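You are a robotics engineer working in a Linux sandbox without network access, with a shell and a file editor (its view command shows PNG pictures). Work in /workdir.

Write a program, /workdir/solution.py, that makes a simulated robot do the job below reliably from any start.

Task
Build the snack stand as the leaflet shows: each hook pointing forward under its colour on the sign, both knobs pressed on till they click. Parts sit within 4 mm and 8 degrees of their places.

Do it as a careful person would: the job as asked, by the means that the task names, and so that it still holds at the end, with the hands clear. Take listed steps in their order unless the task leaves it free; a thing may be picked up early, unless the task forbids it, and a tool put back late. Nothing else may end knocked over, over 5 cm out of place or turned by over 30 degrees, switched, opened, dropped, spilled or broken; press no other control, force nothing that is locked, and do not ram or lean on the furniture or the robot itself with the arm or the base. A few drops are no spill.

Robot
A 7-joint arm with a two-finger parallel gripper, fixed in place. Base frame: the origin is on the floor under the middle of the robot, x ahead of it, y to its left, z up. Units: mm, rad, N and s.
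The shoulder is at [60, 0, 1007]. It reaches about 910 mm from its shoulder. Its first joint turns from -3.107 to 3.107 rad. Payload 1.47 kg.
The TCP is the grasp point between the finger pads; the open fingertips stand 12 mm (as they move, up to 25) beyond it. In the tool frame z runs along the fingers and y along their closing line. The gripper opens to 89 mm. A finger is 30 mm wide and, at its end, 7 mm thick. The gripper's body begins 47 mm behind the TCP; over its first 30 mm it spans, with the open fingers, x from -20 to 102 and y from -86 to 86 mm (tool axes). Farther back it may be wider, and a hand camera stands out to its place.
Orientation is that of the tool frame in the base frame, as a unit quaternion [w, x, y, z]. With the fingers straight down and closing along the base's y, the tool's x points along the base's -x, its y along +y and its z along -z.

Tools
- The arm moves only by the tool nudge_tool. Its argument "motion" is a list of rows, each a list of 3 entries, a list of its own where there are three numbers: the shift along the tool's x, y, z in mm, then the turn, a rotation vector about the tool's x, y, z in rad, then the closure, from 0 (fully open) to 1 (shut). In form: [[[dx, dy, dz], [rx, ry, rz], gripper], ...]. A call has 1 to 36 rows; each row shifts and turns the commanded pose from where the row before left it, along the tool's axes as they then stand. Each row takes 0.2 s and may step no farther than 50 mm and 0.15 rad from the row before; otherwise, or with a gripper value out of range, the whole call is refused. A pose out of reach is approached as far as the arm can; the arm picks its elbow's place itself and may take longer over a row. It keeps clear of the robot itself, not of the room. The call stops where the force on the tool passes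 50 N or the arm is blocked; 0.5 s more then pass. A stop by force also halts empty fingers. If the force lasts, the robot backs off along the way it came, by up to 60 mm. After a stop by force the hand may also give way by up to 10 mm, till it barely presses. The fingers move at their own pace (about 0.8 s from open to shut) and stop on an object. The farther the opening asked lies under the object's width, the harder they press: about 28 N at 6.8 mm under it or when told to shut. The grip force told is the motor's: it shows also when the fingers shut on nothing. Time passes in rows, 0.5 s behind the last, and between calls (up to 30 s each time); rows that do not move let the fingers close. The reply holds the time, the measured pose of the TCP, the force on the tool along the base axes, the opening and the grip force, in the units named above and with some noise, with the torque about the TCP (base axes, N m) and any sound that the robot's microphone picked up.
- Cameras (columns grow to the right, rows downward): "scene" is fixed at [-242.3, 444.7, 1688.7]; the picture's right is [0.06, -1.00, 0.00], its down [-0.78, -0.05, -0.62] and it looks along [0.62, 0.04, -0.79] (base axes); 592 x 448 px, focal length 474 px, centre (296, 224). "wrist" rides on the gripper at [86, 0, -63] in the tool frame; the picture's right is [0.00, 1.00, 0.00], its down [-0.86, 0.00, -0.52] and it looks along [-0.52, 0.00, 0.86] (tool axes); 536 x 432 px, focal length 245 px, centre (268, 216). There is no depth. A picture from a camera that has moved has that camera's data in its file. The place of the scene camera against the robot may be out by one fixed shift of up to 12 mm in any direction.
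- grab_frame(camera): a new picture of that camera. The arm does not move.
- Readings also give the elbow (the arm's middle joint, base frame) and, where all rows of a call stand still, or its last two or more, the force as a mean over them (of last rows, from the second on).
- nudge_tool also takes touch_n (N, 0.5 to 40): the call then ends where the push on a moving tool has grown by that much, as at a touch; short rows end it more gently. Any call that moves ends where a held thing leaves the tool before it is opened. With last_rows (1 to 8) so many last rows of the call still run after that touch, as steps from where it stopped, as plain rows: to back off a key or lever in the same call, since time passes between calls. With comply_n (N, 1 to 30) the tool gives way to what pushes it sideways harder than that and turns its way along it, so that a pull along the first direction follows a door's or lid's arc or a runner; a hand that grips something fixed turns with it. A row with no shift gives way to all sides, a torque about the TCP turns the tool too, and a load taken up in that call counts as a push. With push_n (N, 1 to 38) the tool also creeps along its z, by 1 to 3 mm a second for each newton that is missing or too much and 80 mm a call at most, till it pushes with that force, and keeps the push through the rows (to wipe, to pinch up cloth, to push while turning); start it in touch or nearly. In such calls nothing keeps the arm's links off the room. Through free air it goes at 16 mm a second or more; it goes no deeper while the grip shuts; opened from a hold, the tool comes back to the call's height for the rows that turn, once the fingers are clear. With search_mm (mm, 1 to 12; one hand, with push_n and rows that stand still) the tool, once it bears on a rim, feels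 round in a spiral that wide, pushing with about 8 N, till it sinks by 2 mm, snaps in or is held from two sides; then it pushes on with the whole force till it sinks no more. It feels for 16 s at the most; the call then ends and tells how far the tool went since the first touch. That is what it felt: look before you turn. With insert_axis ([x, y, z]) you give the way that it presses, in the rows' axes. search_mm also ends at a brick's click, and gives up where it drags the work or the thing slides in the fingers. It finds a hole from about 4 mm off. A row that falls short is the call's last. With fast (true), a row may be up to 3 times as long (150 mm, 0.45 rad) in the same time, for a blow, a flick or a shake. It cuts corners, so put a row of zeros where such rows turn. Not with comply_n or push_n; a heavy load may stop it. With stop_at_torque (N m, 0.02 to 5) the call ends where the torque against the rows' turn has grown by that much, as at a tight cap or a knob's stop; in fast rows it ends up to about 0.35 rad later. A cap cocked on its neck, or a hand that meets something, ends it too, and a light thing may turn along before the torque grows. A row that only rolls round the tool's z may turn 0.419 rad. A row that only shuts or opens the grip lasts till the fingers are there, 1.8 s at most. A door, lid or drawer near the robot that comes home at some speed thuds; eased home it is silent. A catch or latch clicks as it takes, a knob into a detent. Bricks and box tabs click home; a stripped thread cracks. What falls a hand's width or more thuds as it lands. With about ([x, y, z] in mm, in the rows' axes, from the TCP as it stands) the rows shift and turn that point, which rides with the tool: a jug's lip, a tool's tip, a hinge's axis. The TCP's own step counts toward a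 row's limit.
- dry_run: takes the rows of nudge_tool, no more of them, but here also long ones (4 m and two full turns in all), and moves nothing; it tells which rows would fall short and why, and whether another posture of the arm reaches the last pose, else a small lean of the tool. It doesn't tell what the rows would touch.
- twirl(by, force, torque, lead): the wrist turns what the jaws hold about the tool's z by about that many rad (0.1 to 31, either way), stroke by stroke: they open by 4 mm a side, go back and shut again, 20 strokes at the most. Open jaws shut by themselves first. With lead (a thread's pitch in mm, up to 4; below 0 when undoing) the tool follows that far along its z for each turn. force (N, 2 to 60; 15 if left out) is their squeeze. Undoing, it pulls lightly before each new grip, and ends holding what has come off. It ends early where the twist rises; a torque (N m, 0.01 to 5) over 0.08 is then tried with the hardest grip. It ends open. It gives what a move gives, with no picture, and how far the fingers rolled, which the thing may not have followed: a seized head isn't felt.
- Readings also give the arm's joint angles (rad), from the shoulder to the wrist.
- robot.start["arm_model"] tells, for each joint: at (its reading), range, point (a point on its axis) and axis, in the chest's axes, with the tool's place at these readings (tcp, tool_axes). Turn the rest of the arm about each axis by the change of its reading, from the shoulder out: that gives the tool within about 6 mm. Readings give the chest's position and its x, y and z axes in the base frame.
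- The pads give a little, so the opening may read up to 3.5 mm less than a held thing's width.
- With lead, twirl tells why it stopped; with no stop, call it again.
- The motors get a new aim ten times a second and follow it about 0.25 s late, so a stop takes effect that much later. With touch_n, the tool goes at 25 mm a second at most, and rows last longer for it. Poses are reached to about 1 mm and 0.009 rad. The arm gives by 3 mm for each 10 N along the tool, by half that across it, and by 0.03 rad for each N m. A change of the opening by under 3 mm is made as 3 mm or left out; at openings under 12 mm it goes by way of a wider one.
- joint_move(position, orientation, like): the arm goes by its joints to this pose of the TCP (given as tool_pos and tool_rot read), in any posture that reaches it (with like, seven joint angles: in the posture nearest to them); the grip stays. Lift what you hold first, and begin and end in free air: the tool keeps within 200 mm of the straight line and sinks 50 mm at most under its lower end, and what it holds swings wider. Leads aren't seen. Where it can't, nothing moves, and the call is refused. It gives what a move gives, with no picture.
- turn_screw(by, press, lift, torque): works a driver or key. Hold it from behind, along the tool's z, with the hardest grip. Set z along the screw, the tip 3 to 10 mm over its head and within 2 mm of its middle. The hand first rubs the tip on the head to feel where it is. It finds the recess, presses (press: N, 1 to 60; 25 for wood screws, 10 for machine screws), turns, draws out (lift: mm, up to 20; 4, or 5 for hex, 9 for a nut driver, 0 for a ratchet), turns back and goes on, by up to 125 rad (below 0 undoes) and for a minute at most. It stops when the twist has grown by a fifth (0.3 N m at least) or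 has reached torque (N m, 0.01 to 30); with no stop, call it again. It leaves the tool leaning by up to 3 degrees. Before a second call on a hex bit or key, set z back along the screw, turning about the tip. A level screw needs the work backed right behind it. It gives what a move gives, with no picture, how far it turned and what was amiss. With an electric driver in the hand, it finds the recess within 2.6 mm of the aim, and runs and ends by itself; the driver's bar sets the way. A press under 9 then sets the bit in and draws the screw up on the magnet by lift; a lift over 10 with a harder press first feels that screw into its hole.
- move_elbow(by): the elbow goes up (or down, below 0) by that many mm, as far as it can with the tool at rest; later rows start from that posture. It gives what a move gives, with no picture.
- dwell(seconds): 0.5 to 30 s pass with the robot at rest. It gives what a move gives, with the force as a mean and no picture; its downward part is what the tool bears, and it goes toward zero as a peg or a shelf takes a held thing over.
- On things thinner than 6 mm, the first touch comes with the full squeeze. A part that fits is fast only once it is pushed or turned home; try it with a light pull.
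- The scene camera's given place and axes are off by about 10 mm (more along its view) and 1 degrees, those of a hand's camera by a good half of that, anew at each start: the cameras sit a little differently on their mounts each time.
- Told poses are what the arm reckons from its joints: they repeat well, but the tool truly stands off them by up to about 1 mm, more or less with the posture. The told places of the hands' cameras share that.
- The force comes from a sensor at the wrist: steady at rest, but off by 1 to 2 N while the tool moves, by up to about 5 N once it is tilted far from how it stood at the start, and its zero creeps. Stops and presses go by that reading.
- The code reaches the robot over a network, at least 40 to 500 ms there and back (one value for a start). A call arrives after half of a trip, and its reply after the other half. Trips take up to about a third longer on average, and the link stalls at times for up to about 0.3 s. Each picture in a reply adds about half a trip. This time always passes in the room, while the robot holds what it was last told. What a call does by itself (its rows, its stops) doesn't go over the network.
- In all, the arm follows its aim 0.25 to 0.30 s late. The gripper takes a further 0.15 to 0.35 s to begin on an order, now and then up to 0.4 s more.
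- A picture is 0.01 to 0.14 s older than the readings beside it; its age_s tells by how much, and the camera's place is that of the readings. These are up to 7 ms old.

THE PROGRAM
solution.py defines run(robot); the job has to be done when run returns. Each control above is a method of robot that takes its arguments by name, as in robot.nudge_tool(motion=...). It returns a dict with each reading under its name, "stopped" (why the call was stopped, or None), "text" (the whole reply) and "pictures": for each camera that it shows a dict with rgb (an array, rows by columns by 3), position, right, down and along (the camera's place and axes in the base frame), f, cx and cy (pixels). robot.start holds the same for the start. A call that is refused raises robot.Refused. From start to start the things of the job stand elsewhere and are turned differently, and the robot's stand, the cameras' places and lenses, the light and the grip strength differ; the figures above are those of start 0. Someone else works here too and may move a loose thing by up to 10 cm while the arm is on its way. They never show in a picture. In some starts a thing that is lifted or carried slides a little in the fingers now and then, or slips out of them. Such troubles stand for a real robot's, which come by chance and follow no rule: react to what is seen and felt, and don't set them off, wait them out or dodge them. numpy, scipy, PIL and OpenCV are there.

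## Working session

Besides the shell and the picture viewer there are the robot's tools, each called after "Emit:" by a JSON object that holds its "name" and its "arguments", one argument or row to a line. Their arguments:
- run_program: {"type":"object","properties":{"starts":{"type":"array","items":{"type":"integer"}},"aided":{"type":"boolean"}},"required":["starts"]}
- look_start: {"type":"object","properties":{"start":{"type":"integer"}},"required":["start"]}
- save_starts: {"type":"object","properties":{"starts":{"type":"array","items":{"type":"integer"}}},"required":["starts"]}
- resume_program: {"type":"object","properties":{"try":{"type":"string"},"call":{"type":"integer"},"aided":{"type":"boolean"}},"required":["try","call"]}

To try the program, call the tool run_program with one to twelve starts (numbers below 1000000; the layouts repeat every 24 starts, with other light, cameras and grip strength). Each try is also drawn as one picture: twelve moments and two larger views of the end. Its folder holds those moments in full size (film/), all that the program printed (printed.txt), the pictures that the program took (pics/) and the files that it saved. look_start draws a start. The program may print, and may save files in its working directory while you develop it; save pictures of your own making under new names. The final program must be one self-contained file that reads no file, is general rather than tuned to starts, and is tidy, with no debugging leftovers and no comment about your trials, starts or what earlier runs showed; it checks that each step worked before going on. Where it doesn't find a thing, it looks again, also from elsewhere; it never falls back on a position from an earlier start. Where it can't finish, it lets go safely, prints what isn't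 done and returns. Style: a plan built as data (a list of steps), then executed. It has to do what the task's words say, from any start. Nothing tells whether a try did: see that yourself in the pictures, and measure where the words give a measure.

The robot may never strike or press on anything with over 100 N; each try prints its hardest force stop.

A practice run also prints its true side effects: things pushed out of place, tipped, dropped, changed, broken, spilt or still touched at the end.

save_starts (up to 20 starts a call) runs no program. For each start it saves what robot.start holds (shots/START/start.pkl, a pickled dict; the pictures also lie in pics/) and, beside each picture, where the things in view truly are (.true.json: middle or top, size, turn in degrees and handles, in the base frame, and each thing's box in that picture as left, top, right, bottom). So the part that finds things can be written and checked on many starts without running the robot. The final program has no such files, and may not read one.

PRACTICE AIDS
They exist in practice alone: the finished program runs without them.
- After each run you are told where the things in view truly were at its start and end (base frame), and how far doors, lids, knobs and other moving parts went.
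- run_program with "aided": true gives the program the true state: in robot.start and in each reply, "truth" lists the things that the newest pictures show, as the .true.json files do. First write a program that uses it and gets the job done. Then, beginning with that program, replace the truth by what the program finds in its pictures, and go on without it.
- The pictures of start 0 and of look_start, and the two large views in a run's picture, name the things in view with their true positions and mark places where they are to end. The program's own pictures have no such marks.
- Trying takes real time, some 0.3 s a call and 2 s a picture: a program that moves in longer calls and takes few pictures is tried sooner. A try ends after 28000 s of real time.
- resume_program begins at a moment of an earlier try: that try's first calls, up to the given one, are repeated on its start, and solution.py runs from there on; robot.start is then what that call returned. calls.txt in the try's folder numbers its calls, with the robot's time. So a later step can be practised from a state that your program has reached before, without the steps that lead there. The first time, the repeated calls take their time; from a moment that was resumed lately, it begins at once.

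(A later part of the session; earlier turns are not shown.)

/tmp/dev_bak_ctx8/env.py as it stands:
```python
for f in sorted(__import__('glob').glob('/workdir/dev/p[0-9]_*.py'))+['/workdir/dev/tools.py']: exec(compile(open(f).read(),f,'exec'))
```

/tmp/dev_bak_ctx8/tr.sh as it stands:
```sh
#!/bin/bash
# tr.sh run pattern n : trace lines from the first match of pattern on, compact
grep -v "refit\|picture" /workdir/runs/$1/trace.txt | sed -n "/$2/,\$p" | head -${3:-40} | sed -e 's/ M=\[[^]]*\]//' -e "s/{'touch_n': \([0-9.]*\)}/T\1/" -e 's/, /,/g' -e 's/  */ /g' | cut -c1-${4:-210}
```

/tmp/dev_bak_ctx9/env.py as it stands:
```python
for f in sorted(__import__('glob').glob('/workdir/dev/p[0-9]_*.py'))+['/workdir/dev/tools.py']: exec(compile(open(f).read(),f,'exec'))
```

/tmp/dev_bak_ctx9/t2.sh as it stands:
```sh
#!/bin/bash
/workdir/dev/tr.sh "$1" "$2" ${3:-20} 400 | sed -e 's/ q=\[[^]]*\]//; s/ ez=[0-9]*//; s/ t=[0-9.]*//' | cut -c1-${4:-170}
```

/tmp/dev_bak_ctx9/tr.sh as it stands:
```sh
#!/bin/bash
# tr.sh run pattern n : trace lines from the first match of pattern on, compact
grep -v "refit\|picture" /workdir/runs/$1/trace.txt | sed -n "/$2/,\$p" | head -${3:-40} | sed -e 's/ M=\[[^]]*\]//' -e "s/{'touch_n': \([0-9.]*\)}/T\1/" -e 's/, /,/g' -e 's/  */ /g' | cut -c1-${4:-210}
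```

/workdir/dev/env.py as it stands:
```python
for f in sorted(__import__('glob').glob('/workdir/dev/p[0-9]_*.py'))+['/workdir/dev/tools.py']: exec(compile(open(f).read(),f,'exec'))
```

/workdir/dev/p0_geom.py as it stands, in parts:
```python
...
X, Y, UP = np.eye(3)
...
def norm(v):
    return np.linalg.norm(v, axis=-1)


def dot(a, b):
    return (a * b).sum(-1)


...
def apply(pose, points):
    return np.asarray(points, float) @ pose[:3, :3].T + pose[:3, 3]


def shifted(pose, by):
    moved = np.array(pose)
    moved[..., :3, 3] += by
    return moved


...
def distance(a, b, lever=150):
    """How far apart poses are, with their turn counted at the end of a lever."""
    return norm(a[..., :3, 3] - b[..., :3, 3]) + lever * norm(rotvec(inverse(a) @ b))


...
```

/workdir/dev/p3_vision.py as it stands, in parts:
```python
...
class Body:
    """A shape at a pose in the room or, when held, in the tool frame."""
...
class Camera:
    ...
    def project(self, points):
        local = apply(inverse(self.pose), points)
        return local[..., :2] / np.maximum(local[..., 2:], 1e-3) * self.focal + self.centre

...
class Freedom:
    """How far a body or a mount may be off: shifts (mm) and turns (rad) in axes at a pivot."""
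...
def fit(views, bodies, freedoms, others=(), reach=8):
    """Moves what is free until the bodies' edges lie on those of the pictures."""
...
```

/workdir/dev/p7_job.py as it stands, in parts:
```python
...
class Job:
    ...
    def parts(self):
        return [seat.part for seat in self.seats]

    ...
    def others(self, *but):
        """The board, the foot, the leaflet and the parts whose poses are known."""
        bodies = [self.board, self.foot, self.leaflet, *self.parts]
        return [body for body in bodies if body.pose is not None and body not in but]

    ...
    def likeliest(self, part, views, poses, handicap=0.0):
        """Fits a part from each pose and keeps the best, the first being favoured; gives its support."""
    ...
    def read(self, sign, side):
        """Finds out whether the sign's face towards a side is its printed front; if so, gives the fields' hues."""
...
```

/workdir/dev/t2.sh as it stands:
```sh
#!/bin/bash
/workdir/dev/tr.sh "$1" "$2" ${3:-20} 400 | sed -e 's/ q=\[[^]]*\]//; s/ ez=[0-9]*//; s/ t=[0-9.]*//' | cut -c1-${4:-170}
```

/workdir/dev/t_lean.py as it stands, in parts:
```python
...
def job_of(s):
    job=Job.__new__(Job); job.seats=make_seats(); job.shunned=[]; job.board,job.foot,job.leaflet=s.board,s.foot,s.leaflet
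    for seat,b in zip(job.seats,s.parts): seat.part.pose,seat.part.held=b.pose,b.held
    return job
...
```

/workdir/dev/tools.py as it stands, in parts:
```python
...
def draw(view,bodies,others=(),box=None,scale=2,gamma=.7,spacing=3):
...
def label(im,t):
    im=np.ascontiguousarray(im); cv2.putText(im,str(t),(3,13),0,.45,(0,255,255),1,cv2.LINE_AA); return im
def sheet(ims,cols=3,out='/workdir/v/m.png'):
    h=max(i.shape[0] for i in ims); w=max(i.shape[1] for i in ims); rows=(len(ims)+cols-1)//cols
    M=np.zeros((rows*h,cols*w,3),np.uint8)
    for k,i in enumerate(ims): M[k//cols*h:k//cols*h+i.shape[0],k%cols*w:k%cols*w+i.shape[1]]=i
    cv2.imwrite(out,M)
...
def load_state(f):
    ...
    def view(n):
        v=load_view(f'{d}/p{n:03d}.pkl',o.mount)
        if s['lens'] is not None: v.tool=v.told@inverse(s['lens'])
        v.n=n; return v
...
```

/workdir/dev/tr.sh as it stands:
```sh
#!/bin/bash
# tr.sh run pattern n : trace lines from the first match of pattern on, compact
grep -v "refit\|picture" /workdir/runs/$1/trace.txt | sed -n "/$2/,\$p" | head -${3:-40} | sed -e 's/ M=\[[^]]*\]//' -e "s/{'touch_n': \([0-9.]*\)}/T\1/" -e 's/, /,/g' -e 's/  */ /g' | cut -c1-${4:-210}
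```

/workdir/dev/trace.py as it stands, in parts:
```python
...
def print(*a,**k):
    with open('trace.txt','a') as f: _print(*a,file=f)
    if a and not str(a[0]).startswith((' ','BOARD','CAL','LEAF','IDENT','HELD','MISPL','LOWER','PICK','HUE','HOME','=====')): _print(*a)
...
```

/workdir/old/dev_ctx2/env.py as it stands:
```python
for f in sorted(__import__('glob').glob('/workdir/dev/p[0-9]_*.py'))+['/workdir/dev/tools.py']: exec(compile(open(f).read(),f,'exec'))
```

Emit:
{"name": "run_program", "arguments": {
  "starts": [74,75,76,77,78,79,80,81,82,83,84,85],
  "aided": true
}}

```text
start 74: the program ran to its end; ended at 1374 s after 576 calls; force stops 0; side effects: none; picture: runs/039_start74/film.png
truly, at the start (base frame, mm): stand post middle [545.0, -300.0, 880.0], turned -90.0 degrees; stand post middle [545.0, -390.0, 880.0], turned -90.0 degrees; packet hook middle [409.0, -440.0, 778.0], turned -90.0 degrees; packet hook middle [409.0, -280.0, 778.0], turned -90.0 degrees; packet hook middle [409.0, -360.0, 778.0], turned -90.0 degrees; hook rail middle [312.0, 268.0, 760.0], turned 94.0 degrees; snack sign middle [495.0, 225.0, 784.0], turned -90.0 degrees; end knob middle [311.0, 2.0, 760.0], turned 5.0 degrees; end knob middle [276.0, -258.0, 760.0], turned 148.0 degrees
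truly, at the end (base frame, mm): stand post middle [535.0, 55.0, 886.0], turned 40.0 degrees; stand post middle [535.0, -195.0, 886.0], turned -79.0 degrees; packet hook middle [488.0, 8.0, 931.0], turned -90.0 degrees; packet hook middle [488.0, -69.0, 931.0], turned -90.0 degrees; packet hook middle [488.0, -149.0, 931.0], turned -90.0 degrees; hook rail middle [534.0, -70.0, 926.0], turned -90.0 degrees; snack sign middle [535.0, -70.0, 972.0], turned -90.0 degrees; end knob middle [535.0, -195.0, 1022.0], turned -117.0 degrees; end knob middle [535.0, 55.0, 1022.0], turned 25.0 degrees; grey work board middle [435.0, -70.0, 761.0], turned -90.0 degrees; stand foot middle [492.0, -70.0, 768.0], turned -90.0 degrees
truly, parts that move: left curtain slides from 0 (shut) to 806 (open) mm: 644.6 at the start, 644.6 to 644.6 on the way, 644.6 at the end
fit the right hook: stopped in row 14: the held thing left the tool; the commanded pose is now the measured one
fit the right hook: the fingers met something on the way to the hook
fit the right hook: the hook is not where it was
fit the right hook: the hook is not where it was
fit the right hook: the hook is not where it was
the stand is built

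start 75: the program ran to its end; ended at 928 s after 460 calls; force stops 0; side effects: none; picture: runs/039_start75/film.png
truly, at the start (base frame, mm): stand post middle [633.0, 279.0, 880.0], turned -45.0 degrees; stand post middle [696.0, 216.0, 880.0], turned -45.0 degrees; packet hook middle [636.0, 84.0, 778.0], turned -45.0 degrees; packet hook middle [523.0, 197.0, 778.0], turned -45.0 degrees; packet hook middle [579.0, 141.0, 778.0], turned -45.0 degrees; hook rail middle [225.0, 669.0, 760.0], turned -43.0 degrees; snack sign middle [226.0, 615.0, 784.0], turned -45.0 degrees; end knob middle [405.0, 201.0, 760.0], turned -22.0 degrees; end knob middle [391.0, 256.0, 760.0], turned -105.0 degrees
truly, at the end (base frame, mm): stand post middle [375.0, 523.0, 886.0], turned -9.0 degrees; stand post middle [551.0, 347.0, 886.0], turned -23.0 degrees; packet hook middle [375.0, 457.0, 931.0], turned -45.0 degrees; packet hook middle [430.0, 402.0, 931.0], turned -45.0 degrees; packet hook middle [485.0, 347.0, 931.0], turned -45.0 degrees; hook rail middle [463.0, 435.0, 926.0], turned 135.0 degrees; snack sign middle [463.0, 436.0, 972.0], turned -45.0 degrees; end knob middle [374.0, 523.0, 1022.0], turned -176.0 degrees; end knob middle [551.0, 347.0, 1022.0], turned -132.0 degrees; grey work board middle [392.0, 364.0, 761.0], turned -45.0 degrees; stand foot middle [433.0, 405.0, 768.0], turned -45.0 degrees
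truly, parts that move: left curtain slides from 0 (shut) to 806 (open) mm: 644.6 at the start, 644.6 to 644.6 on the way, 644.6 at the end
the stand is built

start 76: the simulator could not run this start; take another

start 77: the simulator could not run this start; take another

start 78: the simulator could not run this start; take another

start 79: the program ran to its end; ended at 1123 s after 522 calls; force stops 0; side effects: none; picture: runs/039_start79/film.png
truly, at the start (base frame, mm): stand post middle [633.0, 279.0, 880.0], turned -45.0 degrees; stand post middle [696.0, 216.0, 880.0], turned -45.0 degrees; packet hook middle [636.0, 84.0, 778.0], turned -45.0 degrees; packet hook middle [523.0, 197.0, 778.0], turned -45.0 degrees; packet hook middle [579.0, 141.0, 778.0], turned -45.0 degrees; hook rail middle [92.0, 595.0, 760.0], turned -23.0 degrees; snack sign middle [226.0, 615.0, 784.0], turned -45.0 degrees; end knob middle [376.0, 277.0, 760.0], turned -40.0 degrees; end knob middle [192.0, 355.0, 760.0], turned 23.0 degrees
truly, at the end (base frame, mm): stand post middle [375.0, 523.0, 886.0], turned -18.0 degrees; stand post middle [552.0, 347.0, 886.0], turned -22.0 degrees; packet hook middle [375.0, 457.0, 931.0], turned -45.0 degrees; packet hook middle [431.0, 401.0, 931.0], turned -45.0 degrees; packet hook middle [486.0, 347.0, 931.0], turned -45.0 degrees; hook rail middle [463.0, 434.0, 926.0], turned -45.0 degrees; snack sign middle [463.0, 435.0, 972.0], turned -45.0 degrees; end knob middle [375.0, 523.0, 1022.0], turned -108.0 degrees; end knob middle [552.0, 346.0, 1022.0], turned -131.0 degrees; grey work board middle [392.0, 364.0, 761.0], turned -45.0 degrees; stand foot middle [433.0, 405.0, 768.0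], turned -45.0 degrees
truly, parts that move: left curtain slides from 0 (shut) to 806 (open) mm: 644.6 at the start, 644.6 to 644.6 on the way, 644.6 at the end
fit the rail: stopped in row 9: the held thing left the tool; the commanded pose is now the measured one
fit the rail: stopped in row 4: the held thing left the tool; the commanded pose is now the measured one
fit the right hook: stopped in row 9: the held thing left the tool; the commanded pose is now the measured one
the stand is built

start 80: the program ran to its end; ended at 941 s after 432 calls; force stops 0; side effects: none; picture: runs/039_start80/film.png
truly, at the start (base frame, mm): stand post middle [562.0, 350.0, 880.0], turned -45.0 degrees; stand post middle [626.0, 287.0, 880.0], turned -45.0 degrees; packet hook middle [565.0, 155.0, 778.0], turned -45.0 degrees; packet hook middle [452.0, 268.0, 778.0], turned -45.0 degrees; packet hook middle [508.0, 212.0, 778.0], turned -45.0 degrees; hook rail middle [68.0, 583.0, 760.0], turned -72.0 degrees; snack sign middle [155.0, 686.0, 784.0], turned -45.0 degrees; end knob middle [344.0, 320.0, 760.0], turned 62.0 degrees; end knob middle [368.0, 274.0, 760.0], turned 50.0 degrees; grey work board middle [322.0, 435.0, 761.0], turned -45.0 degrees; stand foot middle [362.0, 476.0, 768.0], turned -45.0 degrees
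truly, at the end (base frame, mm): stand post middle [304.0, 594.0, 886.0], turned -8.0 degrees; stand post middle [481.0, 417.0, 886.0], turned -31.0 degrees; packet hook middle [304.0, 529.0, 932.0], turned -45.0 degrees; packet hook middle [359.0, 474.0, 932.0], turned -45.0 degrees; packet hook middle [415.0, 419.0, 933.0], turned -45.0 degrees; hook rail middle [392.0, 506.0, 926.0], turned -45.0 degrees; snack sign middle [392.0, 505.0, 972.0], turned -45.0 degrees; end knob middle [481.0, 417.0, 1022.0], turned -64.0 degrees; end knob middle [304.0, 594.0, 1022.0], turned 161.0 degrees; grey work board middle [322.0, 435.0, 761.0], turned -45.0 degrees; stand foot middle [362.0, 476.0, 768.0], turned -45.0 degrees
truly, parts that move: left curtain slides from 0 (shut) to 806 (open) mm: 644.6 at the start, 644.6 to 644.6 on the way, 644.6 at the end
the stand is built

start 81: the program ran to its end; ended at 792 s after 409 calls; force stops 0; side effects: none; picture: runs/039_start81/film.png
truly, at the start (base frame, mm): stand post middle [633.0, 350.0, 880.0], turned -45.0 degrees; stand post middle [697.0, 286.0, 880.0], turned -45.0 degrees; packet hook middle [636.0, 155.0, 778.0], turned -45.0 degrees; packet hook middle [523.0, 268.0, 778.0], turned -45.0 degrees; packet hook middle [579.0, 211.0, 778.0], turned -45.0 degrees; hook rail middle [123.0, 679.0, 760.0], turned -33.0 degrees; snack sign middle [226.0, 686.0, 784.0], turned -45.0 degrees; end knob middle [196.0, 436.0, 760.0], turned -165.0 degrees; end knob middle [349.0, 282.0, 760.0], turned -117.0 degrees; grey work board middle [392.0, 435.0, 761.0], turned -45.0 degrees; stand foot middle [433.0, 476.0, 768.0], turned -45.0 degrees
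truly, at the end (base frame, mm): stand post middle [375.0, 594.0, 886.0], turned -15.0 degrees; stand post middle [551.0, 417.0, 886.0], turned -29.0 degrees; packet hook middle [376.0, 528.0, 932.0], turned -45.0 degrees; packet hook middle [430.0, 474.0, 933.0], turned -45.0 degrees; packet hook middle [487.0, 417.0, 933.0], turned -45.0 degrees; hook rail middle [463.0, 505.0, 926.0], turned -45.0 degrees; snack sign middle [463.0, 506.0, 972.0], turned -45.0 degrees; end knob middle [551.0, 417.0, 1022.0], turned -153.0 degrees; end knob middle [375.0, 594.0, 1022.0], turned -109.0 degrees; grey work board middle [392.0, 435.0, 761.0], turned -45.0 degrees; stand foot middle [433.0, 476.0, 768.0], turned -45.0 degrees
truly, parts that move: left curtain slides from 0 (shut) to 806 (open) mm: 644.6 at the start, 644.6 to 644.6 on the way, 644.6 at the end
the stand is built

start 82: the program ran to its end; ended at 828 s after 424 calls; force stops 0; side effects: none; picture: runs/039_start82/film.png
truly, at the start (base frame, mm): stand post middle [668.0, 315.0, 880.0], turned -45.0 degrees; stand post middle [732.0, 251.0, 880.0], turned -45.0 degrees; packet hook middle [671.0, 120.0, 778.0], turned -45.0 degrees; packet hook middle [558.0, 233.0, 778.0], turned -45.0 degrees; packet hook middle [614.0, 176.0, 778.0], turned -45.0 degrees; hook rail middle [110.0, 565.0, 760.0], turned 155.0 degrees; snack sign middle [262.0, 651.0, 784.0], turned -45.0 degrees; end knob middle [435.0, 320.0, 760.0], turned -31.0 degrees; end knob middle [273.0, 385.0, 760.0], turned 115.0 degrees
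truly, at the end (base frame, mm): stand post middle [410.0, 558.0, 886.0], turned -14.0 degrees; stand post middle [587.0, 382.0, 886.0], turned -27.0 degrees; packet hook middle [411.0, 492.0, 931.0], turned -45.0 degrees; packet hook middle [465.0, 438.0, 932.0], turned -45.0 degrees; packet hook middle [521.0, 382.0, 932.0], turned -45.0 degrees; hook rail middle [499.0, 470.0, 926.0], turned 135.0 degrees; snack sign middle [499.0, 471.0, 972.0], turned -45.0 degrees; end knob middle [410.0, 558.0, 1022.0], turned -104.0 degrees; end knob middle [587.0, 382.0, 1022.0], turned -151.0 degrees; grey work board middle [428.0, 400.0, 761.0], turned -45.0 degrees; stand foot middle [468.0, 440.0, 768.0], turned -45.0 degrees
truly, parts that move: left curtain slides from 0 (shut) to 806 (open) mm: 644.6 at the start, 644.6 to 644.6 on the way, 644.6 at the end
the stand is built

start 83: the program ran to its end; ended at 873 s after 438 calls; force stops 0; side effects: none; picture: runs/039_start83/film.png
truly, at the start (base frame, mm): stand post middle [668.0, 315.0, 880.0], turned -45.0 degrees; stand post middle [732.0, 251.0, 880.0], turned -45.0 degrees; packet hook middle [671.0, 120.0, 778.0], turned -45.0 degrees; packet hook middle [558.0, 233.0, 778.0], turned -45.0 degrees; packet hook middle [615.0, 176.0, 778.0], turned -45.0 degrees; hook rail middle [87.0, 555.0, 760.0], turned -52.0 degrees; snack sign middle [262.0, 651.0, 784.0], turned -45.0 degrees; end knob middle [490.0, 180.0, 760.0], turned -65.0 degrees; end knob middle [556.0, 172.0, 760.0], turned -31.0 degrees; grey work board middle [428.0, 400.0, 761.0], turned -45.0 degrees; stand foot middle [468.0, 440.0, 768.0], turned -45.0 degrees
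truly, at the end (base frame, mm): stand post middle [410.0, 559.0, 886.0], turned -16.0 degrees; stand post middle [587.0, 382.0, 886.0], turned -31.0 degrees; packet hook middle [411.0, 492.0, 932.0], turned -45.0 degrees; packet hook middle [466.0, 438.0, 932.0], turned -45.0 degrees; packet hook middle [522.0, 382.0, 932.0], turned -45.0 degrees; hook rail middle [499.0, 470.0, 926.0], turned -45.0 degrees; snack sign middle [499.0, 471.0, 972.0], turned -45.0 degrees; end knob middle [410.0, 558.0, 1022.0], turned -108.0 degrees; end knob middle [587.0, 382.0, 1022.0], turned -132.0 degrees; grey work board middle [428.0, 400.0, 761.0], turned -45.0 degrees; stand foot middle [468.0, 440.0, 768.0], turned -45.0 degrees
truly, parts that move: left curtain slides from 0 (shut) to 806 (open) mm: 644.6 at the start, 644.6 to 644.6 on the way, 644.6 at the end
the stand is built

start 84: the program ran to its end; ended at 984 s after 458 calls; force stops 0; side effects: none; picture: runs/039_start84/film.png
truly, at the start (base frame, mm): stand post middle [595.0, -250.0, 880.0], turned -90.0 degrees; stand post middle [595.0, -340.0, 880.0], turned -90.0 degrees; packet hook middle [459.0, -390.0, 778.0], turned -90.0 degrees; packet hook middle [459.0, -230.0, 778.0], turned -90.0 degrees; packet hook middle [459.0, -310.0, 778.0], turned -90.0 degrees; hook rail middle [360.0, 303.0, 760.0], turned -105.0 degrees; snack sign middle [545.0, 275.0, 784.0], turned -90.0 degrees; end knob middle [333.0, 97.0, 760.0], turned -107.0 degrees; end knob middle [352.0, -61.0, 760.0], turned 161.0 degrees; grey work board middle [485.0, -20.0, 761.0], turned -90.0 degrees; stand foot middle [542.0, -20.0, 768.0], turned -90.0 degrees
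truly, at the end (base frame, mm): stand post middle [585.0, 105.0, 886.0], turned -96.0 degrees; stand post middle [585.0, -145.0, 886.0], turned -74.0 degrees; packet hook middle [540.0, 59.0, 932.0], turned -90.0 degrees; packet hook middle [540.0, -19.0, 932.0], turned -90.0 degrees; packet hook middle [539.0, -98.0, 932.0], turned -90.0 degrees; hook rail middle [586.0, -20.0, 926.0], turned -90.0 degrees; snack sign middle [585.0, -21.0, 972.0], turned -90.0 degrees; end knob middle [585.0, -145.0, 1022.0], turned 176.0 degrees; end knob middle [585.0, 105.0, 1022.0], turned 147.0 degrees; grey work board middle [485.0, -20.0, 761.0], turned -90.0 degrees; stand foot middle [543.0, -20.0, 768.0], turned -90.0 degrees
truly, parts that move: left curtain slides from 0 (shut) to 806 (open) mm: 644.6 at the start, 644.6 to 644.6 on the way, 644.6 at the end
the stand is built

start 85: the program ran to its end; ended at 902 s after 434 calls; force stops 0; side effects: none; picture: runs/039_start85/film.png
truly, at the start (base frame, mm): stand post middle [668.0, 315.0, 880.0], turned -45.0 degrees; stand post middle [732.0, 251.0, 880.0], turned -45.0 degrees; packet hook middle [671.0, 120.0, 778.0], turned -45.0 degrees; packet hook middle [558.0, 233.0, 778.0], turned -45.0 degrees; packet hook middle [615.0, 176.0, 778.0], turned -45.0 degrees; hook rail middle [193.0, 629.0, 760.0], turned 143.0 degrees; snack sign middle [262.0, 651.0, 784.0], turned -45.0 degrees; end knob middle [438.0, 237.0, 760.0], turned 140.0 degrees; end knob middle [457.0, 188.0, 760.0], turned 38.0 degrees
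truly, at the end (base frame, mm): stand post middle [410.0, 559.0, 886.0], turned -15.0 degrees; stand post middle [587.0, 382.0, 886.0], turned -29.0 degrees; packet hook middle [411.0, 493.0, 932.0], turned -45.0 degrees; packet hook middle [466.0, 439.0, 933.0], turned -45.0 degrees; packet hook middle [522.0, 382.0, 932.0], turned -45.0 degrees; hook rail middle [499.0, 471.0, 926.0], turned 135.0 degrees; snack sign middle [499.0, 471.0, 972.0], turned -45.0 degrees; end knob middle [410.0, 559.0, 1022.0], turned -131.0 degrees; end knob middle [587.0, 382.0, 1022.0], turned -56.0 degrees; grey work board middle [428.0, 400.0, 761.0], turned -45.0 degrees; stand foot middle [468.0, 440.0, 768.0], turned -45.0 degrees
truly, parts that move: left curtain slides from 0 (shut) to 806 (open) mm: 644.6 at the start, 644.6 to 644.6 on the way, 644.6 at the end
the stand is built
```

```bash
cd /workdir/dev; ls -d ../runs/039*; for s in 76 77 78; do ls ../runs/039_start$s 2>/dev/null | wc -l; tail -3 ../runs/039_start$s/trace.txt 2>/dev/null | cut -c1-200; done; free -m; df -h /workdir /tmp | cat; du -sh /workdir/runs; cat /sys/fs/cgroup/memory.events 2>/dev/null
```

```text
../runs/039_start74
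../runs/039_start75
../runs/039_start76
../runs/039_start77
../runs/039_start78
../runs/039_start79
../runs/039_start80
../runs/039_start81
../runs/039_start82
../runs/039_start83
../runs/039_start84
../runs/039_start85
56
  #112 nudge1  t=224.0 p=[708.6, 242.4, 1021.1] F=[-0.3, 0.2, -0.2] M=[-0.01, -0.04, -0.03] o=36.1/0.0 q=[0.5, 0.4, -0.2, 1.6, 0.1, 0.7, -0.1] ez=1257
  #113 nudge12 {'touch_n': 4} t=227.1 p=[729.5, 251.2, 981.2] F=[-0.2, 0.1, -0.3] M=[-0.01, -0.05, -0.02] o=36.1/0.0 q=[0.5, 0.5, -0.2, 1.5, 0.2, 0.6, -0.1] ez=1237
  #114 nudge1  t=228.5 p=[729.5, 250.7, 981.3] F=[-0.3, -0.1, 0.1] M=[0.04, -0.06, -0.02] o=8.1/27.5 q=[0.5, 0.5, -0.2, 1.5, 0.2, 0.6, -0.1] ez=1237
39
  #75 picture wrist
===== read the sign call 75 cpu 43
  #76 nudge1  t=189.8 p=[386.0, 284.3, 1108.8] F=[-0.3, -0.1, 0.4] M=[0.0, -0.01, -0.02] o=88.4/0.1 q=[1.0, -0.5, -0.2, 2.3, -0.1, 0.9, 0.0] ez=1287
43
LOWERED left -2.6 of 0 [-13.9, -79.8, 11.7] [-2208, -10, -2214]
  #83 nudge1  t=208.4 p=[341.0, 303.5, 774.7] F=[0.0, -0.2, -0.3] M=[0.02, 0.0, 0.0] o=50.4/0.1 q=[1.0, 0.2, -0.2, 2.4, 0.1, 0.5, -1.6] ez=1285
  #84 nudge4  t=209.9 p=[340.4, 303.2, 819.4] F=[0.2, -0.6, -0.4] M=[0.08, 0.03, -0.01] o=50.4/0.1 q=[1.0, 0.1, -0.2, 2.4, 0.0, 0.6, -1.6] ez=1296
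               total        used        free      shared  buff/cache   available
Mem:            3984         371        3625          13         224        3613
Swap:              0           0           0
Filesystem      Size  Used Avail Use% Mounted on
/dev/vda        252G   15G   67G  19% /
/dev/vda        252G   15G   67G  19% /
14G	/workdir/runs
```

```bash
cd /workdir/dev; ./t2.sh 039_start74 "fit the right hook: stopped" 600 175 | grep -v "^ *#" | grep -v "HOME\|leanings\|tint" | head -44
```

```text
fit the right hook: stopped in row 14: the held thing left the tool; the commanded pose is now the measured one
IDENT hook True [290.0,19.2,41.7] [20,77,10] [0.48,0.33] | est-true [-1.0,3.1,-7.4] true [290.0,-29.0,33.0] yaw -90.0 tilt 13
===== fit the right hook call 290 cpu 108
IDENT hook True [290.0,19.7,40.3] [3,106,18] [0.3,0.26,0.45,0.33] | est-true [-1.1,3.4,-8.0] true [290.0,-29.0,33.0] yaw -90.0 tilt 13
PICK hook cost 0.8 (0,0,-4) spot [0.0,0.0,12.0] tilt 0.11 -> 0.00 goal [78.0,100.0,199.5] [0,0,0]
IDENT hook True [288.5,19.4,40.7] [15,-78,0] [0.49,0.24,0.31,0.24] | est-true [-0.5,3.3,-8.2] true [290.0,-29.0,33.0] yaw -90.0 tilt 13
fit the right hook: the fingers met something on the way to the hook
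===== fit the right hook call 317 cpu 126
IDENT hook True [289.6,20.2,31.6] [80,0,2] [0.47,0.11,0.14,0.34] | est-true [-0.6,5.2,-20.2] true [290.0,-29.0,33.0] yaw -90.0 tilt 13
PICK hook cost 1.3 (0,0,-4) spot [0.0,0.0,12.0] tilt 0.27 -> 0.26 goal [78.0,100.0,199.5] [0,0,0]
IDENT hook False [290.3,20.1,31.5] [80,0,3] [] | est-true [0.1,5.2,-20.2] true [290.0,-29.0,33.0] yaw -90.0 tilt 13
fit the right hook: the hook is not where it was
===== fit the right hook call 341 cpu 143
IDENT hook False [284.2,20.0,31.8] [80,1,27] [] | est-true [-4.9,5.1,-20.0] true [290.0,-29.0,33.0] yaw -90.0 tilt 13
fit the right hook: the hook is not where it was
IDENT hook False [284.3,20.2,31.7] [80,1,28] [] | est-true [-4.8,5.2,-20.0] true [290.0,-29.0,33.0] yaw -90.0 tilt 13
IDENT hook True [289.7,19.3,41.5] [14,82,16] [0.49,0.34] | est-true [-1.1,3.1,-7.3] true [290.0,-29.0,33.0] yaw -90.0 tilt 13
===== fit the right hook call 364 cpu 163
IDENT hook False [289.4,9.1,62.7] [369,4,5] [] | est-true [-0.8,1.4,-0.8] true [290.0,-29.0,33.0] yaw -90.0 tilt 13
fit the right hook: the hook is not where it was
IDENT hook True [289.8,13.0,58.9] [253,29,13] [0.41,0.48,0.53,0.41] | est-true [-0.6,2.0,-0.1] true [290.0,-29.0,33.0] yaw -90.0 tilt 13
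===== fit the right hook call 383 cpu 180
IDENT hook True [289.5,13.6,57.7] [217,3,2] [0.56,0.62] | est-true [-0.7,1.6,0.2] true [290.0,-29.0,33.0] yaw -90.0 tilt 13
PICK hook cost 1.1 (0,0,-4) spot [0.0,0.0,12.0] tilt 0.34 -> 0.26 goal [78.0,100.0,199.5] [0,0,0]
HELD hook off 3.1 vs grip [-1.44 -0.23 0.09] [-19.36 26.04 5.31] 0.51/37 | est-true [-1.5,1.1,0.2] true [78.0,4.0,217.0] yaw -90.0 tilt 1
HELD hook off 0.8 vs grip [-1.45 -0.07 0.01] [-14.22 35.59 5.68] 0.43/28 | est-true [-1.4,0.8,0.3] true [79.0,54.0,218.0] yaw -90.0 tilt 2
MISPLACED [[1.0,-0.2]]
LOWERED left 0.4 of 24 [79.0,100.0,199.9] [-3,-2,-8]
IDENT hook True [79.7,99.6,200.3] [15,-2,-4] [0.62,0.53] | est-true [-0.8,1.5,1.5] true [80.0,53.0,183.0] yaw -90.0 tilt 1
===== check the hooks call 414 cpu 183
===== fit the sign call 421 cpu 184
IDENT sign True [-294.4,60.1,-0.2] [6,-13,2] [0.65,0.53] | est-true [-0.2,0.8,1.1] true [-295.0,59.0,34.0] yaw -90.0 tilt 0
HUES read [ 0.84 0.02 -2.37] [-294.4,60.1,-0.2] [6,-13,2]
PICK sign cost 0.0 (-45,0,50) spot [0.0,0.0,8.0] tilt 0.01 -> 0.00 goal [-0.0,100.0,187.5] [0,0,0]
HELD sign off 2.7 vs grip [ 0.04 0.14 -0.05] [-1.92 12.36 3.23] 0.63/89 | est-true [-1.1,-0.1,0.9] true [1.0,49.0,318.0] yaw -90.0 tilt 1
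HELD sign off 0.2 vs grip [ 0.05 0.12 -0.13] [-2.26 12.58 3.78] 0.59/66 | est-true [-0.7,-0.1,1.6] true [-1.0,100.0,317.0] yaw -90.0 tilt 0
MISPLACED [[0.3,-0.8],[0.3,-0.7]]
LOWERED left 0.0 of 86 [-0.0,99.8,187.4] [-3,-4,3]
IDENT sign True [-0.2,100.5,189.9] [7,-1,2] [0.65,0.52] | est-true [-1.6,1.1,3.2] true [1.0,99.0,222.0] yaw -90.0 tilt 0
HUES read [ 0.83 -0. -2.4 ] [-0.2,100.5,189.9] [7,-1,2]
===== fit the left knob call 464 cpu 188
IDENT knob True [13.5,-89.5,10.6] [1,-1571,1] [0.62,0.54] | est-true [-0.8,0.4,-0.0] true [0.0,-90.0,11.0] yaw 180.0 tilt 90
PICK knob cost 3.4 (0,0,18.5) spot [7.0,0.0,15.0] tilt 0.00 -> 1.57 goal [-125.0,100.0,257.5] [0,0,3011]
HELD knob off 1.5 vs grip [-0.39 -0.03 -0.15] [-6.12 26.97 16.9 ] 0.71/80 | est-true [-2.3,0.4,-0.2] true [-125.0,51.0,296.0] yaw 24.0 tilt 0
```

```bash
cd /workdir/runs; for s in 74 75 76 77 78 79 80; do echo $s $(stat -c %y 039_start$s/solution.py 2>/dev/null | cut -c12-19) $(ls -tr 039_start$s/*.pkl | head -1 | xargs stat -c %y | cut -c12-19) $(stat -c %y 039_start$s/trace.txt | cut -c12-19); done; dmesg 2>/dev/null | tail -5; uptime; cd ../dev; export OMP_NUM_THREADS=1; ls ../runs/039_start74/*.pkl | awk -F/ '{print $NF}' | sed -n '/s28/,/s39/p' | tr '\n' ' '
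```

```text
74 22:46:37 22:46:38 23:25:30
75 22:46:47 22:46:50 23:18:39
76 22:46:37 22:46:39 22:51:38
77 22:46:59 22:47:01 22:51:21
78 22:46:47 22:46:49 22:51:19
79 22:46:47 22:46:49 23:21:40
80 22:46:47 22:46:49 23:18:41
 23:31:56 up 20:30,  0 users,  load average: 0.00, 0.19, 2.65
```

```bash
cd /workdir/dev; export OMP_NUM_THREADS=1; ls ../runs/039_start74/ | grep pkl | sed -n '/s28/,/s39/p' | tr '\n' ' '; python3 - <<'E'
exec(open('/workdir/dev/t_lean.py').read().split("if __name__")[0])
fs=sorted(glob.glob('/workdir/runs/039_start74/s*_ident.pkl')); fs=[f for f in fs if 280<int(f.split('/s')[-1][:3])<392]
ims=[]
for f in (fs[0],fs[1],fs[-1]):
    s=load_state(f); p=s.parts[5]; print(f,s.raw['views'][5])
    for n in s.raw['views'][5][-2:]:
        v=s.view(n); c=v.project(p.middle).astype(int); im=draw(v,[p],s.others(p),scale=2)
        x,y=np.clip(c*2-260,0,[1072-520,864-520]); ims.append(label(np.ascontiguousarray(im[y:y+520,x:x+520]),f'{f[-14:]} {n}'))
sheet(ims,3)
E
```

```text
/workdir/runs/039_start74/s290_ident.pkl [288, 290]
/workdir/runs/039_start74/s299_ident.pkl [293, 295, 297, 299]
/workdir/runs/039_start74/s387_ident.pkl [385, 387]
```

View /workdir/v/m.png

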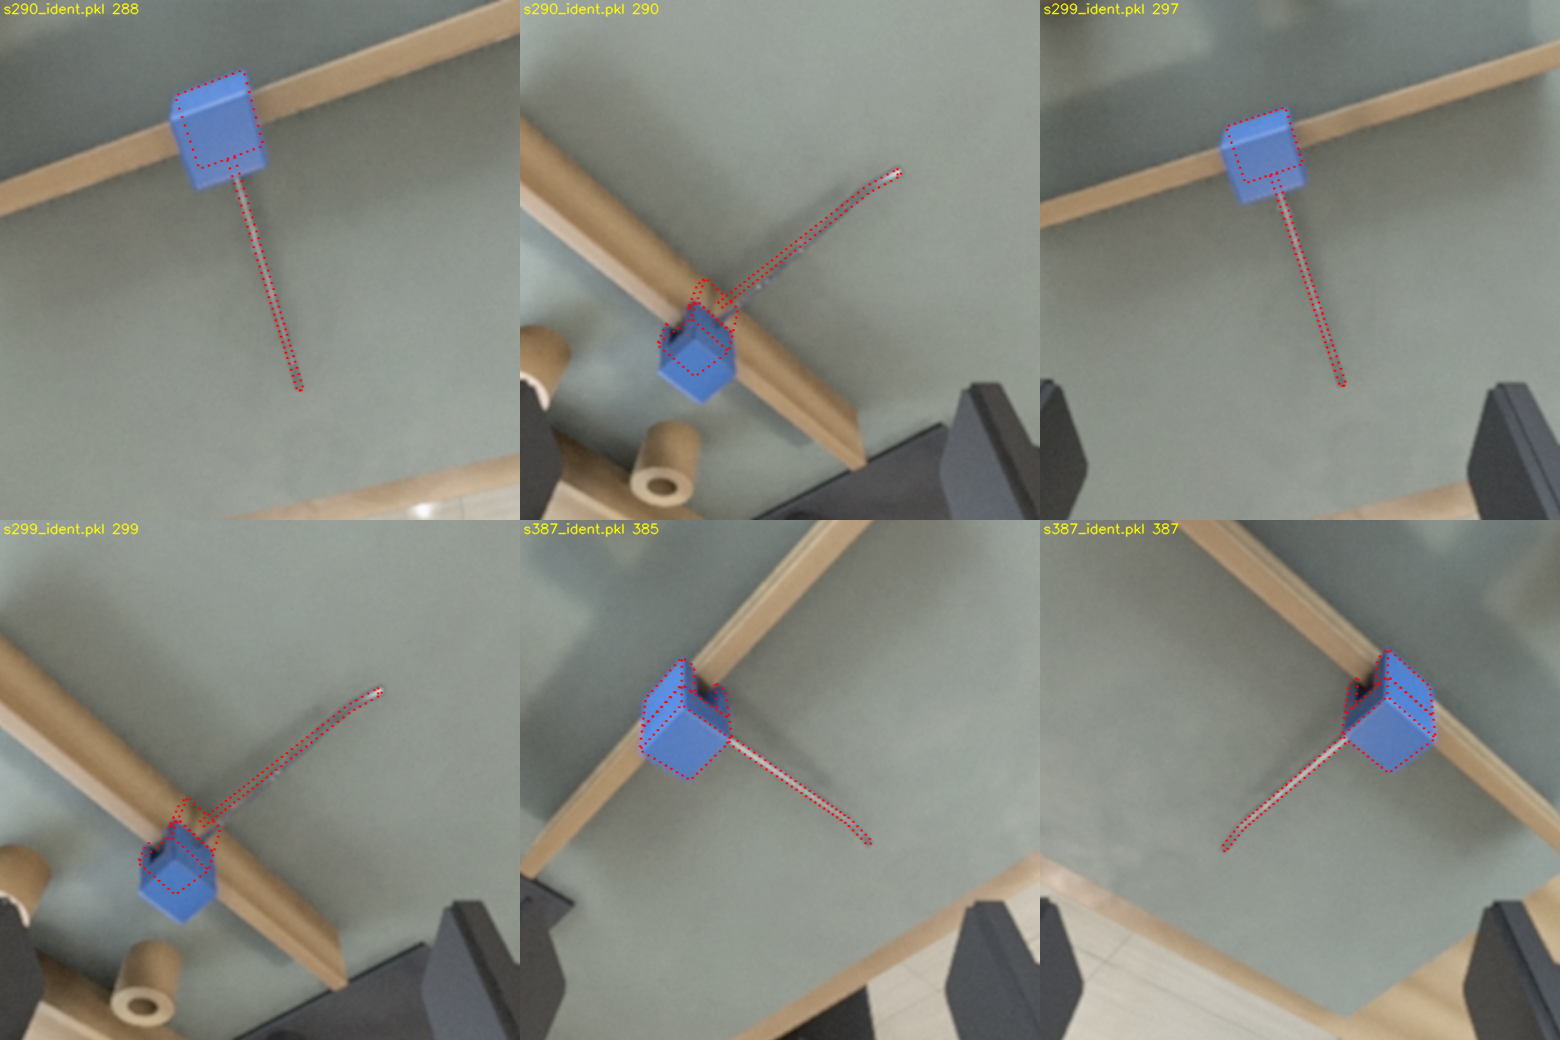

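```bash
cd /workdir/dev; export OMP_NUM_THREADS=1; cat > t_wide.py <<'E'
exec(open('/workdir/dev/t_lean.py').read().split("if __name__")[0])
def wide(job,part,views,start,slack):
    t=Body(part.shape,start); size=np.ptp(part.shape.corners,axis=0)
    turns=np.minimum(0.2,2*slack/np.sqrt(dot(size,size)-size**2))
    fit(views,[t],[Freedom(t,[slack]*3,turns,part.shape.middle)],job.others(part),20)
    return t.pose
for d in sorted(sum([glob.glob(f'/workdir/runs/{r}*') for r in sys.argv[1:]],[])):
    try: T=open(d+'/trace.txt').read().splitlines()
    except: continue
    n=None
    for l in T:
        m=re.match(r'  #(\d+) ',l)
        if m: n=int(m.group(1))
        m=re.match(r'IDENT (\w+) True (\[.*?\]) (\[.*?\]) (\[.*?\]) \| est-true (\[.*?\]) true (\[.*?\])',l)
        if not m: continue
        sh=np.mean(eval(m.group(4)))
        if sh>0.5: continue
        fs=glob.glob(f'{d}/s{n:03d}_ident.pkl')
        if not fs: continue
        s=load_state(fs[0]); job=job_of(s); ks=[k for k,v in enumerate(s.raw['views']) if v and v[-1]==n]
        if not ks: continue
        part=job.parts[ks[0]]; views=[s.view(i) for i in s.raw['views'][ks[0]]]; true=apply(s.board.pose,eval(m.group(6)))
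        p0=part.pose; e0=norm(part.middle-true); s0=job.likeliest(part,views,[p0]); t=time.time()
        W=[wide(job,part,views,p0,7),wide(job,part,views,shifted(p0,9*UP),5)]
        s1=job.likeliest(part,views,[p0,*W],0.05); e1=norm(part.middle-true)
        print(d[14:],n,m.group(1),'%.2f->%.2f err %.1f->%.1f moved %.1f'%(s0,s1,e0,e1,distance(p0,part.pose,part.shape.radius)),'%.1fs'%(time.time()-t),flush=True)
E
(python3 t_wide.py 039_start7 038_start71 031_start54 029 > /tmp/w1.txt 2>&1 &) ; timeout 560 python3 t_wide.py 033 > /tmp/w2.txt 2>&1; cat /tmp/w1.txt /tmp/w2.txt | wc -l; cat /tmp/w1.txt /tmp/w2.txt | awk '$8>3.5' | head -60
```

```text
81
029_start27 58 post 0.53->0.53 err 1.5->0.8 moved 8.7 0.2s
029_start27 252 post 0.44->0.44 err 1.2->2.2 moved 6.0 0.4s
029_start27 256 post 0.44->0.44 err 1.1->2.0 moved 4.0 0.3s
029_start27 385 rail 0.45->0.45 err 1.4->1.4 moved 5.8 0.6s
029_start28 237 hook 0.52->0.52 err 3.3->2.4 moved 11.9 0.3s
029_start43 40 rail 0.56->0.56 err 3.5->3.2 moved 9.1 0.3s
029_start47 293 hook 0.58->0.58 err 1.4->1.4 moved 3.8 0.6s
038_start71 233 hook 0.62->0.70 err 6.0->2.2 moved 8.9 0.3s
039_start74 40 rail 0.49->0.49 err 1.3->0.8 moved 4.9 0.3s
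039_start74 172 rail 0.51->0.51 err 1.3->0.8 moved 5.7 0.3s
039_start74 290 hook 0.42->0.53 err 8.4->2.2 moved 29.9 0.3s
039_start74 299 hook 0.36->0.61 err 9.0->2.0 moved 32.5 0.5s
039_start74 310 hook 0.35->0.57 err 9.1->2.3 moved 31.2 0.5s
039_start74 328 hook 0.25->0.58 err 21.1->2.4 moved 35.4 0.5s
039_start74 364 hook 0.43->0.55 err 8.3->1.5 moved 34.2 0.3s
039_start74 383 hook 0.61->0.61 err 2.1->2.1 moved 3.9 0.5s
033_start56 39 rail 0.51->0.51 err 0.8->0.5 moved 6.5 0.3s
033_start56 169 rail 0.49->0.49 err 0.6->0.9 moved 6.3 0.3s
033_start57 37 rail 0.52->0.52 err 2.1->1.9 moved 7.6 0.3s
033_start57 345 hook 0.49->0.49 err 1.3->1.7 moved 3.8 0.3s
033_start59 41 rail 0.53->0.53 err 0.8->0.8 moved 12.1 0.3s
033_start59 130 rail 0.50->0.50 err 0.7->0.6 moved 6.2 0.3s
033_start60 373 hook 0.60->0.60 err 3.1->6.0 moved 3.8 0.3s
033_start60 400 hook 0.56->0.56 err 4.1->3.4 moved 7.0 0.6s
033_start61 272 rail 0.55->0.55 err 2.2->2.5 moved 4.8 0.3s
033_start63 258 rail 0.49->0.49 err 1.9->1.1 moved 4.2 0.3s
```

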